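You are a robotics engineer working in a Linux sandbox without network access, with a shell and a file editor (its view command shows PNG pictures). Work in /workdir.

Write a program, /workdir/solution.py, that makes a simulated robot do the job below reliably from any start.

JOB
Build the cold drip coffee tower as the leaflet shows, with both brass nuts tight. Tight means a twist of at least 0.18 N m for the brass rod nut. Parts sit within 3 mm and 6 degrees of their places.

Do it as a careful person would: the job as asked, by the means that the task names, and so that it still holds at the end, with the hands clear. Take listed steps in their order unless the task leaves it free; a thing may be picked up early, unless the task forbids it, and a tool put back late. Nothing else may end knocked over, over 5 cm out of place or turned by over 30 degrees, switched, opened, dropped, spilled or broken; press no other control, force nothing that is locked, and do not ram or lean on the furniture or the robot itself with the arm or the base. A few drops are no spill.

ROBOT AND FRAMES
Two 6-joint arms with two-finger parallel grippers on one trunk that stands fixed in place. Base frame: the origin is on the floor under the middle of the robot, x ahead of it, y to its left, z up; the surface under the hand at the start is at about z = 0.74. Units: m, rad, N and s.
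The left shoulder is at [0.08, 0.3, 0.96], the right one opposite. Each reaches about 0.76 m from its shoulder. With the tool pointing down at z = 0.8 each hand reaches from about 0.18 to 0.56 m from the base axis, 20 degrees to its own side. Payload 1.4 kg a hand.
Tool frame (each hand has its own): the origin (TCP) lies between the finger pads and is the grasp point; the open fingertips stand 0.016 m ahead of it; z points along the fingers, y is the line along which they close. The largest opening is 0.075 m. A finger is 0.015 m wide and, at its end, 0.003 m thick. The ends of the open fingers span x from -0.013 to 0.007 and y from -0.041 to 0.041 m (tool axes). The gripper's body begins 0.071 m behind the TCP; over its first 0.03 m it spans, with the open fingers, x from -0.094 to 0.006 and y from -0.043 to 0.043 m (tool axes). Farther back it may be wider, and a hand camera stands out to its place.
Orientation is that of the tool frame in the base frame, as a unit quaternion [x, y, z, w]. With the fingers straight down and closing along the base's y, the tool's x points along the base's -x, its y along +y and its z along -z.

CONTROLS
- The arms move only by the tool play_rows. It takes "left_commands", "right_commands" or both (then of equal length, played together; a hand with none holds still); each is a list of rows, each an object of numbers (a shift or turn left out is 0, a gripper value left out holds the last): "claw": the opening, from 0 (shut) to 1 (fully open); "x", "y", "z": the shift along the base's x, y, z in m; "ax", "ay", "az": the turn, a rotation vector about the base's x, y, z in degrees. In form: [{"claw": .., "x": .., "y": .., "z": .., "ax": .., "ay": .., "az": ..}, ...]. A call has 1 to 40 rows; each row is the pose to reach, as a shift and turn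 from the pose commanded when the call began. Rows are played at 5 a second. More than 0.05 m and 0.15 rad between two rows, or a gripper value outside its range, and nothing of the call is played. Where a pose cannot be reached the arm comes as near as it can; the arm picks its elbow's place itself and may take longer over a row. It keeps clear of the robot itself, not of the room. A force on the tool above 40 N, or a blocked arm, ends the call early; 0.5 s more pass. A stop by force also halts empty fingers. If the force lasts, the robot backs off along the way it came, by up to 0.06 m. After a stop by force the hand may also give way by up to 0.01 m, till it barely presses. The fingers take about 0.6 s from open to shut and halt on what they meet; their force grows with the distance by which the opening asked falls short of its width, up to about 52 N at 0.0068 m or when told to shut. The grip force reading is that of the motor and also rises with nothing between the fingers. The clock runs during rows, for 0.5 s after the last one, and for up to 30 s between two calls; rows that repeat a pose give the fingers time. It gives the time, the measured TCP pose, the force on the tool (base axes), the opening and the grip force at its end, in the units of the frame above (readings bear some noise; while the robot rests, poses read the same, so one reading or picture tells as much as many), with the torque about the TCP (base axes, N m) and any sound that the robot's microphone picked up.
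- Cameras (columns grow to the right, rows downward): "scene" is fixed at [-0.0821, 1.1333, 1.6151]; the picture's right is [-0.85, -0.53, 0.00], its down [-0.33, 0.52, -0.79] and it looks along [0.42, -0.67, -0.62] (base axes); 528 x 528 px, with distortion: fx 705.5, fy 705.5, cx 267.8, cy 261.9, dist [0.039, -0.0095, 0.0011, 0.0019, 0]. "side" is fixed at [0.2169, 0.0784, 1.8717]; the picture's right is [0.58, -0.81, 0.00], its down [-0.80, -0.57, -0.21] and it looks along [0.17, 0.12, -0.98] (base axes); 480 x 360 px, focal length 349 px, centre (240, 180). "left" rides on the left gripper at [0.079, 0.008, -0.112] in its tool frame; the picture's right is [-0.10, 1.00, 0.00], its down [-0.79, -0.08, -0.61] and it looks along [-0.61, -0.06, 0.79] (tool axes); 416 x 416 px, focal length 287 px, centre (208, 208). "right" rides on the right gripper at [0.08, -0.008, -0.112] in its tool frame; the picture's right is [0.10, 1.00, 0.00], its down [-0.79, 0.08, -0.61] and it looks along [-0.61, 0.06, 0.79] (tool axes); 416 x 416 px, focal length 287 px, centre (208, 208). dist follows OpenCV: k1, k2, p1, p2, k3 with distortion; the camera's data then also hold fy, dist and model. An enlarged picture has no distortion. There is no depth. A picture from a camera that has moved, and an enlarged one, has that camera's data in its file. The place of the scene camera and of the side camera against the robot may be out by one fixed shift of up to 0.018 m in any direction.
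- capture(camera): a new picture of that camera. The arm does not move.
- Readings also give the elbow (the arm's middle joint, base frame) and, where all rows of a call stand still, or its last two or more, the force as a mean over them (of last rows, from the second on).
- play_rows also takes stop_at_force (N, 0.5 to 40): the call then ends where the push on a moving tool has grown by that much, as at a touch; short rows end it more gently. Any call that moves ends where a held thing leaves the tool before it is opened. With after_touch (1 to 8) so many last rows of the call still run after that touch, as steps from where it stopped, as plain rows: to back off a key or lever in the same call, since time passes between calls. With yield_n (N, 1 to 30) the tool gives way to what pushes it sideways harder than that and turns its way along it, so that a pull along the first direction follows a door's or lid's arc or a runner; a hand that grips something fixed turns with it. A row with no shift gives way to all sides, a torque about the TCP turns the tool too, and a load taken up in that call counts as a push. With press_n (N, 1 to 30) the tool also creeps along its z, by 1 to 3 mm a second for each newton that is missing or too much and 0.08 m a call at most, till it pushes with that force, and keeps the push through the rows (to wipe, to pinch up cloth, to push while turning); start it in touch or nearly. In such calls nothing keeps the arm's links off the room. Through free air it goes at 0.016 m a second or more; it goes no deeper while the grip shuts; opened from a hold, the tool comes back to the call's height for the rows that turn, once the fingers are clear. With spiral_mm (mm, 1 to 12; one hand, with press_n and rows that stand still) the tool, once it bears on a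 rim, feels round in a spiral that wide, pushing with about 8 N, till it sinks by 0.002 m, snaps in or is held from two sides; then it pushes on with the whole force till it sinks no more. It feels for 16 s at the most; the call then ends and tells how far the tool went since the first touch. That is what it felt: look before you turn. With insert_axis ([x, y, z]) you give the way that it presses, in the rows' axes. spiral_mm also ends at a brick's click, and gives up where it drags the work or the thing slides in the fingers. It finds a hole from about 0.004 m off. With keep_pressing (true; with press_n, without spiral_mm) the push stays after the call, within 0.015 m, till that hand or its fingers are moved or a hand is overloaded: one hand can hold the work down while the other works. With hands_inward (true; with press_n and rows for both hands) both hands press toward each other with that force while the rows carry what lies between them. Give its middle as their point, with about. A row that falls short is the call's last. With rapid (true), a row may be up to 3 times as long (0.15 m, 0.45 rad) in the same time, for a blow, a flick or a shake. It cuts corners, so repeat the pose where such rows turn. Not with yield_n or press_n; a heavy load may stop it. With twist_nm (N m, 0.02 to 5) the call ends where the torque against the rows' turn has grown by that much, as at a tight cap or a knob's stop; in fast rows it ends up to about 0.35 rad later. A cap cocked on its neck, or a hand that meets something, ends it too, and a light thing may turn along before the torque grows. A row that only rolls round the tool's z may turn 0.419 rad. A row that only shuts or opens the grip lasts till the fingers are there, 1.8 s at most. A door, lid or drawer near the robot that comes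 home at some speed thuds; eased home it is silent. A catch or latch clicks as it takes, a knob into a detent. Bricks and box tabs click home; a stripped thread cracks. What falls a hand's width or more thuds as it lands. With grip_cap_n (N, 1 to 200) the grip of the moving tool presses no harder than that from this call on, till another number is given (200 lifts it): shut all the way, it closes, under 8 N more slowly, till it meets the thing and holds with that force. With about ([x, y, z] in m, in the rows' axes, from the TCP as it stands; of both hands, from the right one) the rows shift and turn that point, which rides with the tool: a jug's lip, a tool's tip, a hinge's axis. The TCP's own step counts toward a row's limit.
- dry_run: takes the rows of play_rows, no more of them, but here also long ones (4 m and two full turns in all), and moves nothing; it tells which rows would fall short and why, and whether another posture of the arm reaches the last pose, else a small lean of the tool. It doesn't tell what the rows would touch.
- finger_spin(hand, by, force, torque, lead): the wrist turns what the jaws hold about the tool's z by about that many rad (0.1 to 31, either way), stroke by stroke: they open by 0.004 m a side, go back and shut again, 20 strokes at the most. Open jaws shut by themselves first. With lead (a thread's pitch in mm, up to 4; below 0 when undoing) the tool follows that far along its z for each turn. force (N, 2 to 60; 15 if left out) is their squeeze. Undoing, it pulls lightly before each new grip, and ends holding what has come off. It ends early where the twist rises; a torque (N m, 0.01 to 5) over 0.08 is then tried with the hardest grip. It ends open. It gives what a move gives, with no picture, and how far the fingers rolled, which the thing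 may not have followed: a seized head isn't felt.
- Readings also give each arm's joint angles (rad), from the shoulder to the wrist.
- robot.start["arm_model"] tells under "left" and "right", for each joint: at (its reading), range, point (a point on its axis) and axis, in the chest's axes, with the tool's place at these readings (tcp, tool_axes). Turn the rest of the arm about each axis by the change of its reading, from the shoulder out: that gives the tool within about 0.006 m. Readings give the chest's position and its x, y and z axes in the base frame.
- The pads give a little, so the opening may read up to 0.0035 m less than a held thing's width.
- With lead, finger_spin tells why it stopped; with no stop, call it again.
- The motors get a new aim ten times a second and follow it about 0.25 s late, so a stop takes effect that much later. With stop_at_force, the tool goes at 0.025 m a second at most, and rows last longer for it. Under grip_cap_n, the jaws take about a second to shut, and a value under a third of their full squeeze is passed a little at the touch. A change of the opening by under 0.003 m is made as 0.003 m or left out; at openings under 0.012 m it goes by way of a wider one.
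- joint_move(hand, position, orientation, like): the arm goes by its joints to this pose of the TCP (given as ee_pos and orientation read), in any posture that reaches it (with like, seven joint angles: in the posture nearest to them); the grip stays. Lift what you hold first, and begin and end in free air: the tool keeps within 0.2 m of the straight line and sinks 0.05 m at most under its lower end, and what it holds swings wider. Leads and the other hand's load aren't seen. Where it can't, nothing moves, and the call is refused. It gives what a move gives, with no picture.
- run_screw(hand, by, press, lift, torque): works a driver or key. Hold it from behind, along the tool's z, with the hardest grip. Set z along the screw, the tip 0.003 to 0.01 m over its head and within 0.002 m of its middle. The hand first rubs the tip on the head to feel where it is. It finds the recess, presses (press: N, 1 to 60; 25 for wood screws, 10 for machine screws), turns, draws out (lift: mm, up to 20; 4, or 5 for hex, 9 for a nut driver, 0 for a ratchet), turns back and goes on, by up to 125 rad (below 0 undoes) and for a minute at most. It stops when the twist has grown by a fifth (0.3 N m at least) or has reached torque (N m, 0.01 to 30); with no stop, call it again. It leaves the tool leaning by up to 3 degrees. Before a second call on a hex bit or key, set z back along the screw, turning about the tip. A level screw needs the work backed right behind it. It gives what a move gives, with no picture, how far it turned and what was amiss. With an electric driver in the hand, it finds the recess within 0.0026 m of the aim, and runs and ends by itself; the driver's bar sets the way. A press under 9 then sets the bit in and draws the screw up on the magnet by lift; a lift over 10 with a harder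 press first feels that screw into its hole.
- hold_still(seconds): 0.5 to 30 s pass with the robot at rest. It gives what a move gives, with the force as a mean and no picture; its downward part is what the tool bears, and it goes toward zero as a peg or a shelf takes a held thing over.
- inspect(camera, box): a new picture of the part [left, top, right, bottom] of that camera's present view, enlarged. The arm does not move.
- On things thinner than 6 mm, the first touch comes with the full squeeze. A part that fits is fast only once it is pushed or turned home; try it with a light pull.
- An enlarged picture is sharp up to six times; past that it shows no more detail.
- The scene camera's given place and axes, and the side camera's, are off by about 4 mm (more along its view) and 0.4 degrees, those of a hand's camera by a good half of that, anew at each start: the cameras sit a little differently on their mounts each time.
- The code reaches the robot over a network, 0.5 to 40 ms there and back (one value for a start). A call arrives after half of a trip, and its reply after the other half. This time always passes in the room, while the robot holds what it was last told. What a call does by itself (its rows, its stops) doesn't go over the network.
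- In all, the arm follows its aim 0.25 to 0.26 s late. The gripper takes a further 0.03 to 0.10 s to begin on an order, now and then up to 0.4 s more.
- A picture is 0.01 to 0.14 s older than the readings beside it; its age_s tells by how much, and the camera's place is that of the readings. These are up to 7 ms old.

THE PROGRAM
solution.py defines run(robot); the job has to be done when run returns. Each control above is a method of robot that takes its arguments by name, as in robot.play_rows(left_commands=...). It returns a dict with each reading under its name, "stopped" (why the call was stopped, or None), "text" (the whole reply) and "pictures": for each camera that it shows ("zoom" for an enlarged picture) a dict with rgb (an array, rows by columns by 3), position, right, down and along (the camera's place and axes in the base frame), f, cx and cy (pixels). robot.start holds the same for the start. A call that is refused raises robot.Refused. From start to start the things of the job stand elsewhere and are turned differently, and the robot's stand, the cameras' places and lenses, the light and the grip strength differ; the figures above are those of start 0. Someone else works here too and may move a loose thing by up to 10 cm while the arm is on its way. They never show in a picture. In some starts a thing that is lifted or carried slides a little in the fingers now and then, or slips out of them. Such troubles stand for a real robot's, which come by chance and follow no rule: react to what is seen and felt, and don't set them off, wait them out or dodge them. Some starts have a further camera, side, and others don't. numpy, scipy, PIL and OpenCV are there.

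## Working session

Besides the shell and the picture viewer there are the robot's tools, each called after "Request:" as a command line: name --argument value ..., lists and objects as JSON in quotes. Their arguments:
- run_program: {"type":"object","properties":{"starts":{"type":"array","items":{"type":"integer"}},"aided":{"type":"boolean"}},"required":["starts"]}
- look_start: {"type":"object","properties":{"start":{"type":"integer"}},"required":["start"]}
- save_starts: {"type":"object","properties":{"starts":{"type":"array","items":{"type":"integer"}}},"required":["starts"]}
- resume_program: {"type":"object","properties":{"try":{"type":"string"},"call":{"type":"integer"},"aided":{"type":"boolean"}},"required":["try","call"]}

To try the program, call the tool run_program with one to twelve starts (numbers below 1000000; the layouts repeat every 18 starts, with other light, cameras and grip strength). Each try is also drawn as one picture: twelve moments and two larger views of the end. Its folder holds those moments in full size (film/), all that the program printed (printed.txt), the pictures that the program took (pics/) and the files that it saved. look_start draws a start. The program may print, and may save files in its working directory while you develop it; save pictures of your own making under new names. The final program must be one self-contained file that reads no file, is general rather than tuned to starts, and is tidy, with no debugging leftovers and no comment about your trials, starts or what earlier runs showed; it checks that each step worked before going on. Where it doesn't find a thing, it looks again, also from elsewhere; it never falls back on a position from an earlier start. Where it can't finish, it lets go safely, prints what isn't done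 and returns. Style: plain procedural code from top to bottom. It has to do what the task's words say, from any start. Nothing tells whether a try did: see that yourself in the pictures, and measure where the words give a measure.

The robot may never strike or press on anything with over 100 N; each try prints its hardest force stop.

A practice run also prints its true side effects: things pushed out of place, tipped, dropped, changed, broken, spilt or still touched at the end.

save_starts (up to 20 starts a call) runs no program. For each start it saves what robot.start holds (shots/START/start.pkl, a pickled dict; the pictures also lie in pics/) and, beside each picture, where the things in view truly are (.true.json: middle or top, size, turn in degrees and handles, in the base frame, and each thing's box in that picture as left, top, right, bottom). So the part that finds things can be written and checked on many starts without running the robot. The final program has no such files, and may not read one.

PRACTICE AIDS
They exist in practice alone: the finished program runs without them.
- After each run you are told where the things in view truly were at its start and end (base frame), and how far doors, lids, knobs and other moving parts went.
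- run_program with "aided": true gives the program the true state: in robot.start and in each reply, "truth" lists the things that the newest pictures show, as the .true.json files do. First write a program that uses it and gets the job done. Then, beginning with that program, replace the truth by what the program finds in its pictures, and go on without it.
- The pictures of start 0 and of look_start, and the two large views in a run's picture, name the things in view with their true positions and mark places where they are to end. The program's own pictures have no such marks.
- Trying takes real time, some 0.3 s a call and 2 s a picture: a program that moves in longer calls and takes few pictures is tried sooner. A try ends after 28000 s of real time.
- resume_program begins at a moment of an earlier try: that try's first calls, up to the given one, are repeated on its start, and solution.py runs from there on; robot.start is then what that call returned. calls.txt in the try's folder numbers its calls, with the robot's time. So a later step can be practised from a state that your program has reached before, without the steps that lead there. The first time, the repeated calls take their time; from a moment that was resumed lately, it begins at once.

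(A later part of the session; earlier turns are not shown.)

```bash
cd /workdir && wc -l src/* && cat src/10_head.py src/20_shapes.py
```

```text
   82 src/10_head.py
  160 src/20_shapes.py
  331 src/30_vision.py
  139 src/40_arm.py
  112 src/45_body.py
  130 src/50_motion.py
  250 src/60_survey.py
   69 src/65_watch.py
  101 src/70_grasp.py
  145 src/80_steps.py
   52 src/90_run.py
 1571 total
"""Builds the cold drip coffee tower with two soft, loosely calibrated arms."""
import cv2
import numpy as np
from scipy.spatial.transform import Rotation

HANDS = ("left", "right")
SIDE = {"left": 1, "right": -1}
OTHER = {"left": "right", "right": "left"}
TABLE = 0.74
MM = 0.001
DEG = np.pi / 180
UP = np.array([0.0, 0.0, 1.0])
RANDOM = np.random.default_rng(1)


# ---------------------------------------------------------------- rigid poses

def turn(vector):
    return cv2.Rodrigues(np.asarray(vector, float))[0]


def turn_vector(R):
    return Rotation.from_matrix(R).as_rotvec()


def unit(v):
    return v / (np.linalg.norm(v, axis=-1, keepdims=True) + 1e-12)


def wrap(angle, period=2 * np.pi):
    return (angle + period / 2) % period - period / 2


def pose(R, p):
    T = np.eye(4)
    T[:3, :3] = R
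    T[:3, 3] = p
    return T


def upright(x, y, z=TABLE, yaw=0.0):
    return pose(turn(UP * yaw), [x, y, z])


def inverse(T):
    return pose(T[:3, :3].T, -T[:3, :3].T @ T[:3, 3])


def apply(T, points):
    return np.asarray(points) @ T[:3, :3].T + T[:3, 3]


def apply_each(poses, points):
    return points @ np.swapaxes(poses[..., :3, :3], -1, -2) + poses[..., None, :3, 3]


def shifted(T, shift):
    return pose(np.eye(3), shift) @ T


def tool_pose(p, heading, tilt):
    """A tool that closes on a level line and points down, tilted toward its heading."""
    return pose(turn(UP * heading) @ turn([0, np.pi - tilt, 0]), p)


def twisted(T, twist):
    """The pose shifted by twist[:3] and turned about its own origin by twist[3:]."""
    return pose(turn(twist[3:]) @ T[:3, :3], T[:3, 3] + twist[:3])


def twist_between(A, B):
    return np.r_[B[:3, 3] - A[:3, 3], turn_vector(B[:3, :3] @ A[:3, :3].T)]


def yaw_of(T):
    return np.arctan2(T[1, 0], T[0, 0])


def lean_of(T):
    return np.arccos(np.clip(T[2, 2], -1, 1))


# ---------------------------------------------------------------- shapes of the things
# A piece is a list of edge samples (point, the normals of its two faces), a list of solids (a box
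# cut to a hollow cylinder: low corner, high corner, x, inner and outer radius) and a material.
# Sizes are given in mm. A thing is a dict with its kind and the pose T of its foot.

WOOD, CORK, BRASS, BLUE, RED, GREEN, GREY, STEEL, GLASS, DARK, TABLETOP = range(11)
ROD_X = 70 * MM
ROD_TOP = 200 * MM
LEAFLET_SLANT = 150 / 260


def lathe(profile, material, x=0.0):
    """A turned piece from its closed, anticlockwise (radius, height) profile."""
    points = np.array(profile, float)
    steps = np.roll(points, -1, 0) - points
    normals = unit(np.c_[steps[:, 1], -steps[:, 0]])
    facets = 72 if points[:, 0].max() > 20 else 36
    angles = np.arange(facets) * 2 * np.pi / facets
    half = np.pi / facets

    def swept(rz, lag=0.0):
        return np.c_[rz[0] * np.cos(angles + lag), rz[0] * np.sin(angles + lag), np.full(facets, rz[1])]

    edges, solids = [], []
    for i, (point, step) in enumerate(zip(points, steps)):
        if point[0] > 0 and normals[i - 1] @ step < 0:
            ring = np.c_[swept(point), swept(normals[i - 1]), swept(normals[i])]
            edges.append(ring[::1 if point[0] > 8 else 3])
        radius = min(point[0], point[0] + step[0])
        if radius > 0:
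            count = int(abs(step[1]) / 2.5)
            for k in range(count):
                edges.append(np.c_[swept(point + step * (k + 0.5) / count),
                                   swept(normals[i], -half), swept(normals[i], half)])
            if step[1] > 0:
                solids.append([x - radius, -radius, point[1], x + radius, radius, point[1] + step[1],
                               x, points[:, 0].min(), radius])
    edges = np.vstack(edges)
    edges[:, 0] += x
    return edges, np.array(solids), material


def block(low, high, material, axes=(0, 1, 2), bore=(0.0, 0.0)):
    """A box with its edges along the given axes, and an upright bore (x, radius)."""
    corners = np.array([low, high], float)
    edges = []
    for a in axes:
        b, c = (a + 1) % 3, (a + 2) % 3
        for along in np.arange(low[a] + 3, high[a] - 2, 3.0):
            for i, j in ((0, 0), (0, 1), (1, 0), (1, 1)):
                row = np.zeros(9)
                row[[a, b, c, 3 + b, 6 + c]] = along, corners[i, b], corners[j, c], 2 * i - 1, 2 * j - 1
                edges.append(row)
    return np.array(edges), np.array([[*low, *high, *bore, 1000.0]]), material


def sheet(corners, spacing, material, solids=()):
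    """The rim of a thin, nearly flat piece, along the open line through its corners."""
    corners = np.array(corners, float)
    normal = unit(np.cross(corners, np.roll(corners, -1, 0)).sum(0))
    edges = []
    for a, b in zip(corners, corners[1:]):
        outward = 0.01 * unit(np.cross(b - a, normal))
        count = max(2, int(np.linalg.norm(b - a) / spacing))
        edges += [np.r_[a + (b - a) * (k + 0.5) / count, outward + normal, outward - normal] for k in range(count)]
    return np.array(edges), np.array(solids).reshape(-1, 9), material


def tube(inner, outer, low, high, material, bevel=0.0, x=0.0):
    top = [(outer, high - bevel), (outer - bevel, high)] if bevel else [(outer, high)]
    return lathe([(inner, low), (outer, low), *top, (inner, high)], material, x)


def spindle(h):
    return lathe([(4.6, 0), (13, 0), (13, 7), (9.3, 11), (10.2, h / 2), (9.3, h - 11), (13, h - 7), (13, h),
                  (4.6, h)], WOOD)


def vessel(radius, height, band, colour, neck):
    return shape(radius, height, tube(radius, radius + 0.3, band, band + 4.4, colour),
                 tube(radius - 2, radius, 15, height, GLASS), tube(0, neck, 0, 15, GLASS))


def fingertip(side):
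    corners = [(-24.7, 37.5, -9.6), (-15.7, 37.5, 2.9), (-3.2, 37.5, 15.7), (5.8, 37.5, 15.7), (5.8, 39.8, 15.7),
               (6.3, 43.8, -9.6)]
    return sheet(np.array(corners) * [1, side, 1], 0.7, DARK)


def shape(radius, height, *pieces):
    edges = np.vstack([p[0] for p in pieces])
    return {"radius": radius * MM, "height": height * MM, "pieces": [p[0][:, :3] * MM for p in pieces],
            "points": edges[:, :3] * MM, "face_a": edges[:, 3:6], "face_b": edges[:, 6:9],
            "material": np.concatenate([np.full(len(p[0]), p[2]) for p in pieces]),
            "solids": np.vstack([p[1] for p in pieces]) * MM,
            "solid_material": np.concatenate([np.full(len(p[1]), p[2]) for p in pieces])}


SHAPES = {
    "leaflet": shape(290, 260,
                     sheet([(0, -212, 2), (0, 212, 2), (150, 212, 260), (150, -212, 260), (0, -212, 2)], 8, GREY,
                           [0, -212, 2, 6, 212, 260, 0, 0, 1000]),
                     sheet([(10, 212, 2), (190, 212, 2), (190, -212, 2), (10, -212, 2)], 16, GREY,
                           [0, -212, 0, 190, 212, 2, 0, 0, 1000])),
    "base": shape(107, 200, block((-95, -50, 0), (95, 50, 18), GREY), tube(30, 34, 18, 22, BRASS, 1),
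                  tube(0, 4, 18, 200, STEEL, 1.5, 70), tube(0, 4, 18, 200, STEEL, 1.5, -70)),
    "mat": shape(29, 9, tube(0, 29, 0, 9, CORK, 1.5)),
    "beaker": vessel(28, 65, 49.5, RED, 28),
    "long": shape(13, 88, spindle(88)),
    "short": shape(13, 62, spindle(62)),
    "yoke": shape(85, 10, tube(21, 34, 0, 10, WOOD, 0.8),
                  tube(4.7, 15, 0, 10, WOOD, 0.8, 70), tube(4.7, 15, 0, 10, WOOD, 0.8, -70),
                  block((27, -15, 0), (70, 15, 9.7), WOOD, (0,), (70, 4.7)),
                  block((-70, -15, 0), (-27, 15, 9.7), WOOD, (0,), (-70, 4.7))),
    "cup": vessel(27, 56, 41, GREEN, 20),
    "sieve": shape(16, 43, tube(0, 16, 0, 3, GREY), tube(0, 2, 3, 29, STEEL), tube(0, 6, 29, 43, STEEL, 2.5)),
    "spreader": shape(28, 14, tube(0, 28, 5, 14, GREY), tube(0, 23, 0, 5, GREY)),
    "nut": shape(13, 16, lathe([(0, 0), (11.5, 0), (12.7, 1.5), (12.7, 13), (10.5, 16), (0, 16)], BRASS)),
    "flask": vessel(28, 86, 69.4, BLUE, 20),
    "valve": shape(16, 104, tube(0, 16, 0, 11, BLUE), tube(0, 3, 11, 82, STEEL), tube(0, 6, 82, 104, BLUE, 2.5)),
    "lid": shape(29, 15, tube(8.7, 29, 5.5, 15, WOOD, 1.8), tube(8.7, 24, 0, 5.5, WOOD)),
    "trunk": shape(460, 700, block((-90, -440, 70), (155, 440, 155), DARK), tube(0, 35, 155, 700, DARK, 0, -50)),
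    "fingertips": shape(50, 16, fingertip(1), fingertip(-1)),
}
TRUNK = {"kind": "trunk", "T": upright(0, 0)}
THINGS = []


def among_solids(thing, points):
    """Points in the axes of a thing's solids; the leaflet's slant with its board."""
    local = apply(inverse(thing["T"]), points)
    if thing["kind"] == "leaflet":
        local[..., 0] -= LEAFLET_SLANT * local[..., 2]
    return local


def gap(thing, centres, radii):
    """The distance of each ball from the thing; it is exact only up to 4 cm."""
    form, local = SHAPES[thing["kind"]], among_solids(thing, centres)
    solids = form["solids"]
    result = np.maximum(solids[:, :3].min(0) - local, local - solids[:, 3:6].max(0)).max(-1)
    near = result - radii < 0.04
    if near.any():
        p = local[near][:, None]
        box = np.maximum(solids[:, :3] - p, p - solids[:, 3:6])
        r = np.hypot(p[..., 0] - solids[:, 6], p[..., 1])
        flat = np.maximum(box[..., :2].max(-1), np.maximum(r - solids[:, 8], solids[:, 7] - r))
        both = np.maximum(flat, box[..., 2])
        result[near] = np.where(both < 0, both, np.hypot(flat.clip(0), box[..., 2].clip(0))).min(1)
    return result - radii


def middle_of(thing):
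    return apply(thing["T"], UP * SHAPES[thing["kind"]]["height"] / 2)


def without(things, *left_out):
    return [thing for thing in things if not any(thing is other for other in left_out)]
```

```bash
cd /workdir && cat src/30_vision.py src/40_arm.py
```

```text
# ---------------------------------------------------------------- pictures

TABLE_TINT = {}


def ramp(x, zero, one):
    return np.clip((x - zero) / (one - zero), 0, 1)


def project(view, points):
    local = (points - view["T"][:3, 3]) @ view["T"][:3, :3]
    return local[..., :2] / np.maximum(local[..., 2:], 0.01) * view["f"] + view["centre"]


def on_level(view, pixels, z):
    """Where the rays through these pixels reach the height z."""
    local = (np.asarray(pixels, float) - view["centre"]) / view["f"]
    rays = np.concatenate([local, np.ones_like(local[..., :1])], -1) @ view["T"][:3, :3].T
    return view["T"][:3, 3] + rays * (z - view["T"][2, 3]) / np.minimum(rays[..., 2:], -1e-3)


def sample(image, pixels, border=0.0):
    """Image values at a two-dimensional array of pixel places."""
    return cv2.remap(image, np.asarray(pixels.clip(-9, 9999), np.float32), None, cv2.INTER_LINEAR, borderValue=border)


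def tint_of(rgb):
    logs = np.log(cv2.GaussianBlur(rgb, (0, 0), 0.9) + 6)
    return logs[..., 0] - logs[..., 1], logs[..., 2] - logs[..., 1]


def table_tint(rgb):
    """The commonest tint among the bright, greenish pixels; it carries a camera's colour cast."""
    a, b = tint_of(rgb.astype(np.float32))
    green = (a + b < -0.12) & (np.abs(a - b) < 0.25) & (rgb[..., 1] > 100) & (rgb[..., 1] < 245)
    tints = np.c_[a[green], b[green]]
    tint = np.median(tints, 0)
    for width in (0.06, 0.03, 0.02):
        tint = np.average(tints, 0, np.exp(-((tints - tint) ** 2).sum(1) / width ** 2) + 1e-9)
    return tint


def material_maps(rgb, tint):
    """How much each pixel looks like each material, judged against the table's tint."""
    a, b = tint_of(rgb)
    a, b = a - np.float32(tint[0]), b - np.float32(tint[1])
    light = rgb.max(2)
    warm = ramp(b - a, -0.1, -0.2)
    grey = ramp(a + b, 0.07, 0.15) * ramp(a, 0.3, 0.2) * ramp(a, -0.02, 0.03) * ramp(light, 30, 50)
    return {WOOD: ramp(a, 0.15, 0.27) * ramp(b - a, -0.01, -0.07) * ramp(b + 1.6 * a, -0.4, -0.2),
            CORK: ramp(a, 0.12, 0.24) * warm * ramp(b, -0.08, -0.18) * ramp(light, 50, 80),
            BRASS: ramp(a, 0.03, 0.12) * ramp(b + 1.3 * a, -0.05, -0.25),
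            BLUE: ramp(b - a, 0.2, 0.42) * ramp(b, 0.12, 0.25) * ramp(light, 45, 75),
            RED: ramp(a, 0.1, 0.3) * ramp(b + 0.6 * a, -0.05, 0.08),
            GREEN: ramp(a, -0.05, -0.16) * ramp(b + 0.3 * a, 0.07, 0.0) * ramp(light, 40, 60),
            GREY: grey,
            STEEL: ramp(a, 0.35, 0.2) * ramp(np.abs(b - a), 0.4, 0.25) * ramp(light, 30, 50),
            GLASS: ramp(b - a, 0.03, 0.07) * ramp(a, 0.05, 0.02) * ramp(light, 70, 100),
            DARK: ramp(light, 220, 70),
            TABLETOP: ramp(np.hypot(a, b), 0.08, 0.05)}


def lens_of(picture):
    axes = Rotation.from_matrix(np.c_[picture["right"], picture["down"], picture["along"]]).as_matrix()
    return {"T": pose(axes, picture["position"]), "f": picture["f"], "size": np.array(picture["rgb"].shape[1::-1]),
            "centre": np.array([picture["cx"], picture["cy"]]) - 0.5}


def make_view(picture, camera):
    """A picture made ready for fitting; "clear" marks the pixels that may be used."""
    rgb = picture["rgb"].astype(np.float32)
    clear = np.zeros(rgb.shape[:2], np.uint8)
    clear[3:-3, 3:-3] = 1
    return dict(lens_of(picture), camera=camera, clear=clear, rgb=cv2.GaussianBlur(rgb, (0, 0), 0.7),
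                maps=material_maps(rgb, TABLE_TINT[camera]))


def cover(view, centres, radii):
    """Takes the convex hull of some balls out of a view's clear part."""
    R, eye = view["T"][:3, :3], view["T"][:3, 3]
    around = np.array([(np.cos(a), np.sin(a), 0) for a in np.arange(8) * np.pi / 4]) @ R.T
    points = (centres[:, None] + np.reshape(radii, (-1, 1, 1)) * around)[(centres - eye) @ R[:, 2] > 0.03]
    if len(points):
        cv2.fillConvexPoly(view["clear"], cv2.convexHull(project(view, points.reshape(-1, 3)).astype(np.int32)), 0)


def join_tiles(tiles, whole, times):
    """One large picture from the enlarged tiles of a camera's view."""
    size = (whole["rgb"].shape[1] * times, whole["rgb"].shape[0] * times)
    joined = dict(whole, f=whole["f"] * times, cx=whole["cx"] * times, cy=whole["cy"] * times)
    total, weight = np.zeros((size[1], size[0], 3), np.float32), np.zeros((size[1], size[0], 1), np.float32)
    coarse = cv2.resize(whole["rgb"], size).astype(np.float32)
    for tile in tiles:
        k = joined["f"] / tile["f"]
        move = np.array([[k, 0, joined["cx"] - 0.5 - k * (tile["cx"] - 0.5)],
                         [0, k, joined["cy"] - 0.5 - k * (tile["cy"] - 0.5)]])
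        rgb = cv2.warpAffine(tile["rgb"], move, size, borderMode=cv2.BORDER_REPLICATE)
        inside = cv2.dilate(cv2.warpAffine(np.ones(tile["rgb"].shape[:2], np.uint8), move, size), np.ones((3, 3))) > 0
        total[inside] += rgb[inside] * np.median((coarse[inside][::50] + 1) / (rgb[inside][::50] + 1.0))
        weight[inside] += 1
    joined["rgb"] = np.where(weight > 0, total / np.maximum(weight, 1), coarse)
    return joined


# ---------------------------------------------------------------- outlines and their fit

def crossed(thing, eye, points, material):
    """Which sight lines from the eye through the points meet the thing: in front of
    the point, or anywhere in a piece of the same material, where no edge would show."""
    form = SHAPES[thing["kind"]]
    origin = among_solids(thing, eye)
    rays = among_solids(thing, points) - origin + 1e-9
    middle = UP * form["height"] / 2 - origin
    miss = middle @ middle - (rays @ middle) ** 2 / (rays ** 2).sum(1)
    near = np.flatnonzero(miss < form["radius"] ** 2 + form["height"] ** 2 / 4)
    result = np.zeros(len(points), bool)
    if len(near) and len(form["solids"]):
        solids, ray = form["solids"], rays[near, None, :]
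        one, two = (solids[:, :3] - origin) / ray, (solids[:, 3:6] - origin) / ray
        enter, leave = np.minimum(one, two).max(2), np.maximum(one, two).min(2)
        leave = np.where(form["solid_material"] == material[near, None], leave,
                         np.minimum(leave, form["solid_material"] != GLASS))
        x, y, dx, dy = origin[0] - solids[:, 6], origin[1], ray[..., 0], ray[..., 1]
        closest = np.clip(-(x * dx + y * dy) / (dx ** 2 + dy ** 2), enter, leave)
        least, first, last = (np.hypot(x + t * dx, y + t * dy) for t in (closest, enter, leave))
        result[near] = ((enter < leave) & (least < solids[:, 8]) & (np.maximum(first, last) > solids[:, 7])).any(1)
    return result


def outline(view, thing, others=()):
    """The points of the thing's outline that the view can see, their outward normals and materials."""
    form, eye = SHAPES[thing["kind"]], view["T"][:3, 3]
    sight = apply(inverse(thing["T"]), eye) - form["points"]
    a, b = (sight * form["face_a"]).sum(1), (sight * form["face_b"]).sum(1)
    rim = a * b < 0
    normals = unit(np.abs(b[rim, None]) * form["face_a"][rim] + np.abs(a[rim, None]) * form["face_b"][rim])
    points, normals, material = apply(thing["T"], form["points"][rim]), normals @ thing["T"][:3, :3].T, form["material"][rim]
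    seen = np.ones(len(points), bool)
    for other in [thing] + without(others, thing):
        seen &= ~crossed(other, eye, points + normals * 0.7 * MM, material)
    return points[seen], normals[seen], material[seen]


def by_material(view, material, pixels):
    """Each row of pixel places looked up in the map of its own material."""
    values = np.zeros(pixels.shape[:2], np.float32)
    for m in np.unique(material):
        values[material == m] = sample(view["maps"][m], pixels[material == m])
    return values


def contrast(view, edge, shifts, depth):
    """For each shift of an outline, the share of its points that have their material
    just inside and something else just outside."""
    points, normals, material = thinned([part[edge[2] != STEEL] for part in edge], 60)
    if len(points) == 0:
        return np.zeros(len(shifts))
    R, eye = view["T"][:3, :3], view["T"][:3, 3]
    lens = R @ np.array([[view["f"], 0, 0], [0, view["f"], 0], [*view["centre"], 1]])
    inward = np.where(np.isin(material, (RED, GREEN, BLUE, BRASS)), 1.5 * MM, depth)[:, None]
    sides = []
    for offset in (-inward, depth):
        u, v, w = (np.add.outer(a, b, dtype=np.float32)
                   for a, b in zip(((points + offset * normals - eye) @ lens).T, (shifts @ lens).T))
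        sides.append(cv2.merge([u / w.clip(0.01), v / w.clip(0.01)]))
    clear = sample(view["clear"], sides[0])
    change = np.maximum(by_material(view, material, sides[0]) - by_material(view, material, sides[1]), 0)
    return (change * clear).sum(0) / np.maximum(clear.sum(0), 0.8 * len(points))


def find_edges(view, edge, reach):
    """Seeks each outline point's edge along its normal, up to reach pixels away."""
    points, normals, material = edge
    places = project(view, points)
    clear = sample(view["clear"], places[None])[0] > 0 if len(points) else np.zeros(0, bool)
    if not clear.any():
        return None
    points, normals, material, places = points[clear], normals[clear], material[clear], places[clear]
    outward = unit(project(view, points + normals * 1e-4) - places)
    steps = np.arange(-reach - 4, reach + 5)
    line = places[:, None] + steps[:, None] * outward[:, None]
    beside = 1.5 * outward[:, None, ::-1] * [1, -1]
    colour = sum(sample(view["rgb"], line + k * beside) for k in (-1, 0, 1)) / 3
    slope = np.linalg.norm(colour[:, 4:-2] - colour[:, 2:-4], axis=2) / 2
    member = by_material(view, material, line)
    inside = np.maximum(member[:, 1:-7], (member[:, 2:-6] + member[:, 3:-5]) / 2)
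    outside = np.minimum(member[:, 7:-1], member[:, 8:])
    change = np.where(material[:, None] == STEEL, 0.6 * inside, inside - outside * np.where(material == GREY, 0.7, 1)[:, None])
    peak = (slope[:, 1:-1] >= slope[:, :-2]) & (slope[:, 1:-1] > slope[:, 2:]) & (slope[:, 1:-1] > 3) & (change > 0.25)
    score = peak * sample(view["clear"], line[:, 4:-4]) * change * np.sqrt(slope[:, 1:-1])
    best = (score / (1 + (steps[4:-4] / reach) ** 2)).argmax(1)
    rows = np.arange(len(best))
    before, top, after = (slope[rows, best + k] for k in range(3))
    offset = best - reach + 0.5 * (after - before) / np.maximum(2 * top - before - after, 1e-3)
    found = score[rows, best] > 0
    return {"points": points[found], "outward": outward[found], "material": material[found], "asked": len(points),
            "offset": offset[found], "pixels": (places + offset[:, None] * outward)[found]}


def edge_equations(view, thing, match, scale):
    """Robust normal equations for the twists of the thing and of the camera."""
    points = apply(thing["T"], match["local"])
    R, eye = view["T"][:3, :3], view["T"][:3, 3]
    local = (points - eye) @ R
    outward = match["outward"]
    error = ((match["pixels"] - project(view, points)) * outward).sum(1)
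    pull = np.c_[outward, -(outward * local[:, :2]).sum(1) / local[:, 2]] @ R.T * view["f"] / local[:, 2:]
    J = np.c_[pull, np.cross(points - thing["T"][:3, 3], pull), -pull, -np.cross(points - eye, pull)]
    noise = 1.5 ** 2 + (0.6 * MM * view["f"] / local[:, 2]) ** 2
    weight = 1 / (1 + (error / scale) ** 2) ** 2 / noise
    return (J.T * weight) @ J, (J.T * weight) @ error


def loosen(node, shift=0, angle=0, shared=None):
    """Lets a fit move a view or thing by about shift (mm) and angle (degrees), and by unknowns that it
    shares with others: shared = (their name, their values so far, its twist for a unit change of each)."""
    spread = np.r_[np.broadcast_to(shift, 3) * MM, np.broadcast_to(angle, 3) * DEG]
    return {"node": node, "home": node["T"].copy(), "own": np.diag(spread)[:, spread > 0], "shared": shared}


def match_edges(views, things, reach, others):
    matches = []
    for view in views:
        hiding = [thing for thing in without(others, *things) + things if thing is TRUNK or in_sight(view, thing)]
        for thing in things:
            if in_sight(view, thing):
                pixels = max(2, int(round(reach * pixels_per_mm(view, thing))))
                match = find_edges(view, outline(view, thing, hiding), pixels)
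                if match and len(match["points"]) > 3:
                    match["local"] = apply(inverse(thing["T"]), match["points"])
                    matches.append((view, thing, match, pixels))
    return matches


def fit(views, things, loose, reaches, others=()):
    """Moves the loose views and things till the outlines lie on the pictures' edges.
    reaches: how far (mm) each round seeks the edges. Returns the changes of the shared unknowns."""
    prior, shared, links = np.zeros(0), {}, {}
    for item in loose:
        index, basis = len(prior) + np.arange(item["own"].shape[1]), item["own"]
        prior = np.r_[prior, np.zeros(len(index))]
        if item["shared"]:
            name, values, common = item["shared"]
            if name not in shared:
                shared[name] = len(prior) + np.arange(len(values))
                prior = np.r_[prior, -values]
            index, basis = np.r_[index, shared[name]], np.c_[basis, common]
        links[id(item["node"])] = index, basis
    fixed = np.zeros(0, int), np.zeros((6, 0))
    x = np.zeros(len(prior))
    for reach in reaches:
        matches = match_edges(views, things, reach, others)
        for share in (1.0, 0.6, 0.45):
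            H, g = np.eye(len(prior)), prior.copy()
            moved = {id(item["node"]): twist_between(item["home"], item["node"]["T"]) for item in loose}
            for view, thing, match, pixels in matches:
                (i, A), (j, B) = links.get(id(thing), fixed), links.get(id(view), fixed)
                basis, index = np.block([[A, np.zeros_like(B)], [np.zeros_like(A), B]]), np.r_[i, j]
                normal, gradient = edge_equations(view, thing, match, share * pixels)
                so_far = np.r_[moved.get(id(thing), np.zeros(6)), moved.get(id(view), np.zeros(6))]
                H[np.ix_(index, index)] += basis.T @ normal @ basis
                g[index] += basis.T @ (gradient + normal @ so_far)
            x = np.linalg.solve(H, g)
            for item in loose:
                index, basis = links[id(item["node"])]
                item["node"]["T"] = twisted(item["home"], basis @ x[index])
    return {name: x[index] for name, index in shared.items()}


def pixels_per_mm(view, thing):
    return view["f"] * MM / np.linalg.norm(middle_of(thing) - view["T"][:3, 3])


def in_sight(view, thing):
    corners = apply(thing["T"], SHAPES[thing["kind"]]["points"][::11])
    return sample(view["clear"], project(view, corners)[None]).any()


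def support(views, thing, others=(), within=0.8):
    """The share of a thing's visible outline that lies within so many mm of an edge,
    and how much of it is visible, in whole outlines."""
    good, asked, visible = 0, 0, 0.0
    for view in views:
        tolerance = max(1.2, within * pixels_per_mm(view, thing))
        match = in_sight(view, thing) and find_edges(view, outline(view, thing, others), int(2 * tolerance))
        if match:
            good += (np.abs(match["offset"]) < tolerance).sum()
            asked += match["asked"]
            visible += match["asked"] / len(outline(view, thing)[0])
    return good / max(asked, 1), visible


def grid(reach, step, u=(1.0, 0, 0), v=(0, 1.0, 0)):
    """Shifts that cover a disc in the plane of u and v."""
    ticks = np.arange(-int(reach / step), int(reach / step) + 1) * step
    a, b = (t.ravel() for t in np.meshgrid(ticks, ticks))
    keep = np.hypot(a, b) <= reach * 1.05
    return a[keep, None] * np.array(u) + b[keep, None] * np.array(v)


def thinned(edge, count):
    keep = np.argsort(np.arange(len(edge[0])) * 0.618034 % 1)[:count]
    return tuple(part[keep] for part in edge)


def aim_view(view, things, reach, rolls=(0,)):
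    """Turns a camera by up to reach degrees, to where the things' outlines suit its picture best."""
    edges = [outline(view, thing, things) for thing in things]
    points, normals, material = (np.concatenate(parts) for parts in zip(*edges))
    eye, R = view["T"][:3, 3], view["T"][:3, :3]
    margin = reach * DEG * view["f"]
    places = project(view, points)
    keep = (material != STEEL) & (places > -margin).all(1) & (places < view["size"] + margin).all(1)
    if keep.sum() < 20:
        return
    points, normals, material = thinned((points[keep], normals[keep], material[keep]), 400)
    step = min(0.4, reach / 8) * DEG
    turns = np.vstack([grid(reach * DEG, step, R[:, 0], R[:, 1]) + R[:, 2] * roll * DEG for roll in rolls])
    scores = []
    for batch in np.array_split(turns, len(turns) // 1000 + 1):
        axes = (Rotation.from_rotvec(batch).as_matrix() @ R).astype(np.float32)
        sides = []
        for depth in (-2 * MM, 2.5 * MM):
            local = ((points + depth * normals - eye).astype(np.float32) @ axes).transpose(1, 0, 2)
            sides.append(local[..., :2] / np.maximum(local[..., 2:], 0.01) * view["f"] + view["centre"])
        change = np.maximum(by_material(view, material, sides[0]) - by_material(view, material, sides[1]), 0)
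        scores.append(((change - 0.15) * sample(view["clear"], sides[0])).sum(0))
    scores = np.concatenate(scores) - 5 * (np.linalg.norm(turns, axis=1) / (reach * DEG)) ** 2
    view["T"] = twisted(view["T"], np.r_[0, 0, 0, turns[scores.argmax()]])


# ---------------------------------------------------------------- the arms' kinematics
# Angles: yaw, shoulder, elbow, wrist pitch, wrist swing, roll. "links" are where the links truly
# stand; the motors' readings differ from them by the gears' play and by calibrated offsets.

UPPER_ARM = 0.264
FOREARM = np.array([-0.06, 0.0, 0.245])
WRIST = 0.074
TOOL = np.array([0.044, 0.0, 0.1663])
CHAIN = ((2, (0.02, 0, 0)), (1, (0, 0, UPPER_ARM)), (1, FOREARM), (1, (0, 0, WRIST)), (0, (0, 0, 0)), (2, TOOL))
JOINT_LOW = np.array([-2.3, -1.45, 0.33, -1.49, -1.45, -2.0])
JOINT_HIGH = np.array([2.3, 2.0, 2.9, 1.52, 1.45, 2.0])
PLAY = np.array([4.7, 1.1, 0.6, 1.0, 2.7, 1.7]) * 1e-3
# How far a motor's aim has to lead its joint to overcome friction, turning up and turning down.
DRAG = np.array([[12, 25, 17, 23, 24, 21], [-12, -25, -24, -26, -23, -20]]) * 1e-3
# Likely sizes of the calibration's unknowns: joint offsets, twist of the arm's mount, shift of
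# the hand, turn of its camera about the fingertips, sag of three joints per metre of lever.
SPREAD = np.r_[0.02, 0.02, 0.02, 0.04, 0.04, 0.05, [0.005] * 3, 0.006, 0.02, 0.002,
               0.002, 0.002, 0.005, [0.004] * 3, 0.02, 0.03, 0.06]
ARMS = {}


def chain(angles):
    """The frames at the six joints' far ends, from the shoulder; the last is the tool's."""
    angles = np.asarray(angles)
    T, frames = np.eye(4), []
    for i, (axis, link) in enumerate(CHAIN):
        a, b = (axis + 1) % 3, (axis + 2) % 3
        step = np.zeros(angles.shape[:-1] + (4, 4))
        step[..., 3, 3] = step[..., axis, axis] = 1
        step[..., a, a] = step[..., b, b] = np.cos(angles[..., i])
        step[..., b, a] = np.sin(angles[..., i])
        step[..., a, b] = -step[..., b, a]
        step[..., :3, 3] = step[..., :3, :3] @ np.array(link, float)
        T = T @ step
        frames.append(T)
    return np.stack(frames, -3)


def jacobian(frames, point):
    """The twist of a point on the tool for a unit turn of each joint."""
    axes = np.array([frames[i, :3, axis] for i, (axis, _) in enumerate(CHAIN)])
    pivots = np.array([apply(frames[i], -np.array(link)) for i, (_, link) in enumerate(CHAIN)])
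    return np.vstack([np.cross(axes, point - pivots).T, axes.T])


def solve_joints(hand, tools):
    """Link angles for tool poses; for poses out of reach, they lie beyond the joints' ends."""
    T = inverse(ARMS[hand]["mount"]) @ tools @ inverse(ARMS[hand]["hand"])
    x, z = T[..., :3, 0], T[..., :3, 2]
    wrist = T[..., :3, 3] - T[..., :3, :3] @ TOOL
    yaw = np.arctan2(wrist[..., 1], wrist[..., 0])
    out = np.stack([np.cos(yaw), np.sin(yaw), 0 * yaw], -1)
    pitch = np.arctan2((z * out).sum(-1), z[..., 2]) % (2 * np.pi)
    swing = np.arcsin(np.clip((z * np.cross(out, UP)).sum(-1), -1, 1))
    swing_axis = out * np.cos(pitch)[..., None] - UP * np.sin(pitch)[..., None]
    roll = np.arctan2((np.cross(swing_axis, x) * z).sum(-1), (swing_axis * x).sum(-1))
    r = (wrist * out).sum(-1) - 0.02 - WRIST * np.sin(pitch)
    h = wrist[..., 2] - WRIST * np.cos(pitch)
    fore = np.linalg.norm(FOREARM)
    bend = np.arccos(np.clip((r * r + h * h - UPPER_ARM ** 2 - fore ** 2) / (2 * UPPER_ARM * fore), -1, 1))
    shoulder = np.arctan2(r, h) - np.arctan2(fore * np.sin(bend), UPPER_ARM + fore * np.cos(bend))
    elbow = bend - np.arctan2(FOREARM[0], FOREARM[2])
    return np.stack([yaw, shoulder, elbow, pitch - shoulder - elbow, swing, roll], -1)


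def joint_room(hand, links):
    """How far the joints stay inside their ends; below 0, the posture is out of reach."""
    motors = links - ARMS[hand]["calibration"][:6] * SPREAD[:6]
    return np.minimum(np.minimum(motors - JOINT_LOW, JOINT_HIGH - motors).min(-1), links[..., 2] - JOINT_LOW[2])


def levers(angles):
    """How far the hand's weight hangs out from the shoulder, elbow and wrist."""
    frames = chain(angles)
    return -jacobian(frames, apply(frames[5], [-0.044, 0, -0.15]))[2, 1:4]


def offsets(hand, angles):
    values = ARMS[hand]["calibration"] * SPREAD
    return values[:6] + np.r_[0, values[18:] * levers(angles), 0, 0]


def calibrate(hand, calibration):
    arm, values = ARMS[hand], calibration * SPREAD
    arm["calibration"] = calibration
    arm["mount"] = twisted(arm["given_mount"], values[6:12])
    arm["hand"] = pose(np.eye(3), values[12:15])
    arm["camera"] = pose(turn(values[15:18]), 0) @ arm["given_camera"]


def links_now(hand):
    return ARMS[hand]["gears"] + offsets(hand, ARMS[hand]["gears"])


def frames_at(hand, links):
    frames = ARMS[hand]["mount"] @ chain(links)
    frames[..., 5, :, :] = frames[..., 5, :, :] @ ARMS[hand]["hand"]
    return frames


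def tool_now(hand):
    return frames_at(hand, links_now(hand))[5]


def camera_basis(hand, gears):
    """The hand camera's pose, and its twist for a unit change of each of the calibration's unknowns."""
    frames = frames_at(hand, gears + offsets(hand, gears))
    camera = frames[5] @ ARMS[hand]["camera"]
    joints = jacobian(frames, camera[:3, 3])
    carriers = []
    for frame in (ARMS[hand]["mount"], frames[5]):
        carriers.append(np.kron(np.eye(2), frame[:3, :3]))
        carriers[-1][:3, 3:] = np.cross(frame[:3, :3].T, camera[:3, 3] - frame[:3, 3]).T
    return camera, np.hstack([joints, *carriers, joints[:, 1:4] * levers(gears)]) * SPREAD


def read_pose(reply, hand):
    return pose(Rotation.from_quat(reply[hand + "_orientation"]).as_matrix(), reply[hand + "_ee_pos"])


def read_motors(reply, hand):
    """The motors' angles, sharpened by the finer reading of the tool's position."""
    q, s = np.array(reply[hand + "_joint angles"]), -SIDE[hand]
    angles = np.array([s * q[0], q[1], q[3], q[4], s * (q[5] - np.pi / 2), s * q[6]])
    frames = ARMS[hand]["given_mount"] @ chain(angles)
    J = jacobian(frames, frames[5, :3, 3])[:3]
    return angles + J.T @ np.linalg.solve(J @ J.T + 0.02 * np.eye(3), reply[hand + "_ee_pos"] - frames[5, :3, 3])


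def set_up_arm(start, hand):
    points = np.array(start["arm_model"][hand]["point"])
    shoulder = np.round(start["chest position"], 3) + [points[0, 0], points[0, 1], points[1, 2]]
    ARMS[hand] = arm = {"given_mount": pose(np.eye(3), shoulder), "held": None, "opening": start[hand + "_opening"],
                        "given_camera": inverse(read_pose(start, hand)) @ lens_of(start["pictures"][hand])["T"],
                        "drag": DRAG.copy(), "reading": list(start[hand + "_joint angles"])}
    arm["gears"] = arm["aim"] = read_motors(start, hand)
    calibrate(hand, np.zeros(len(SPREAD)))
```

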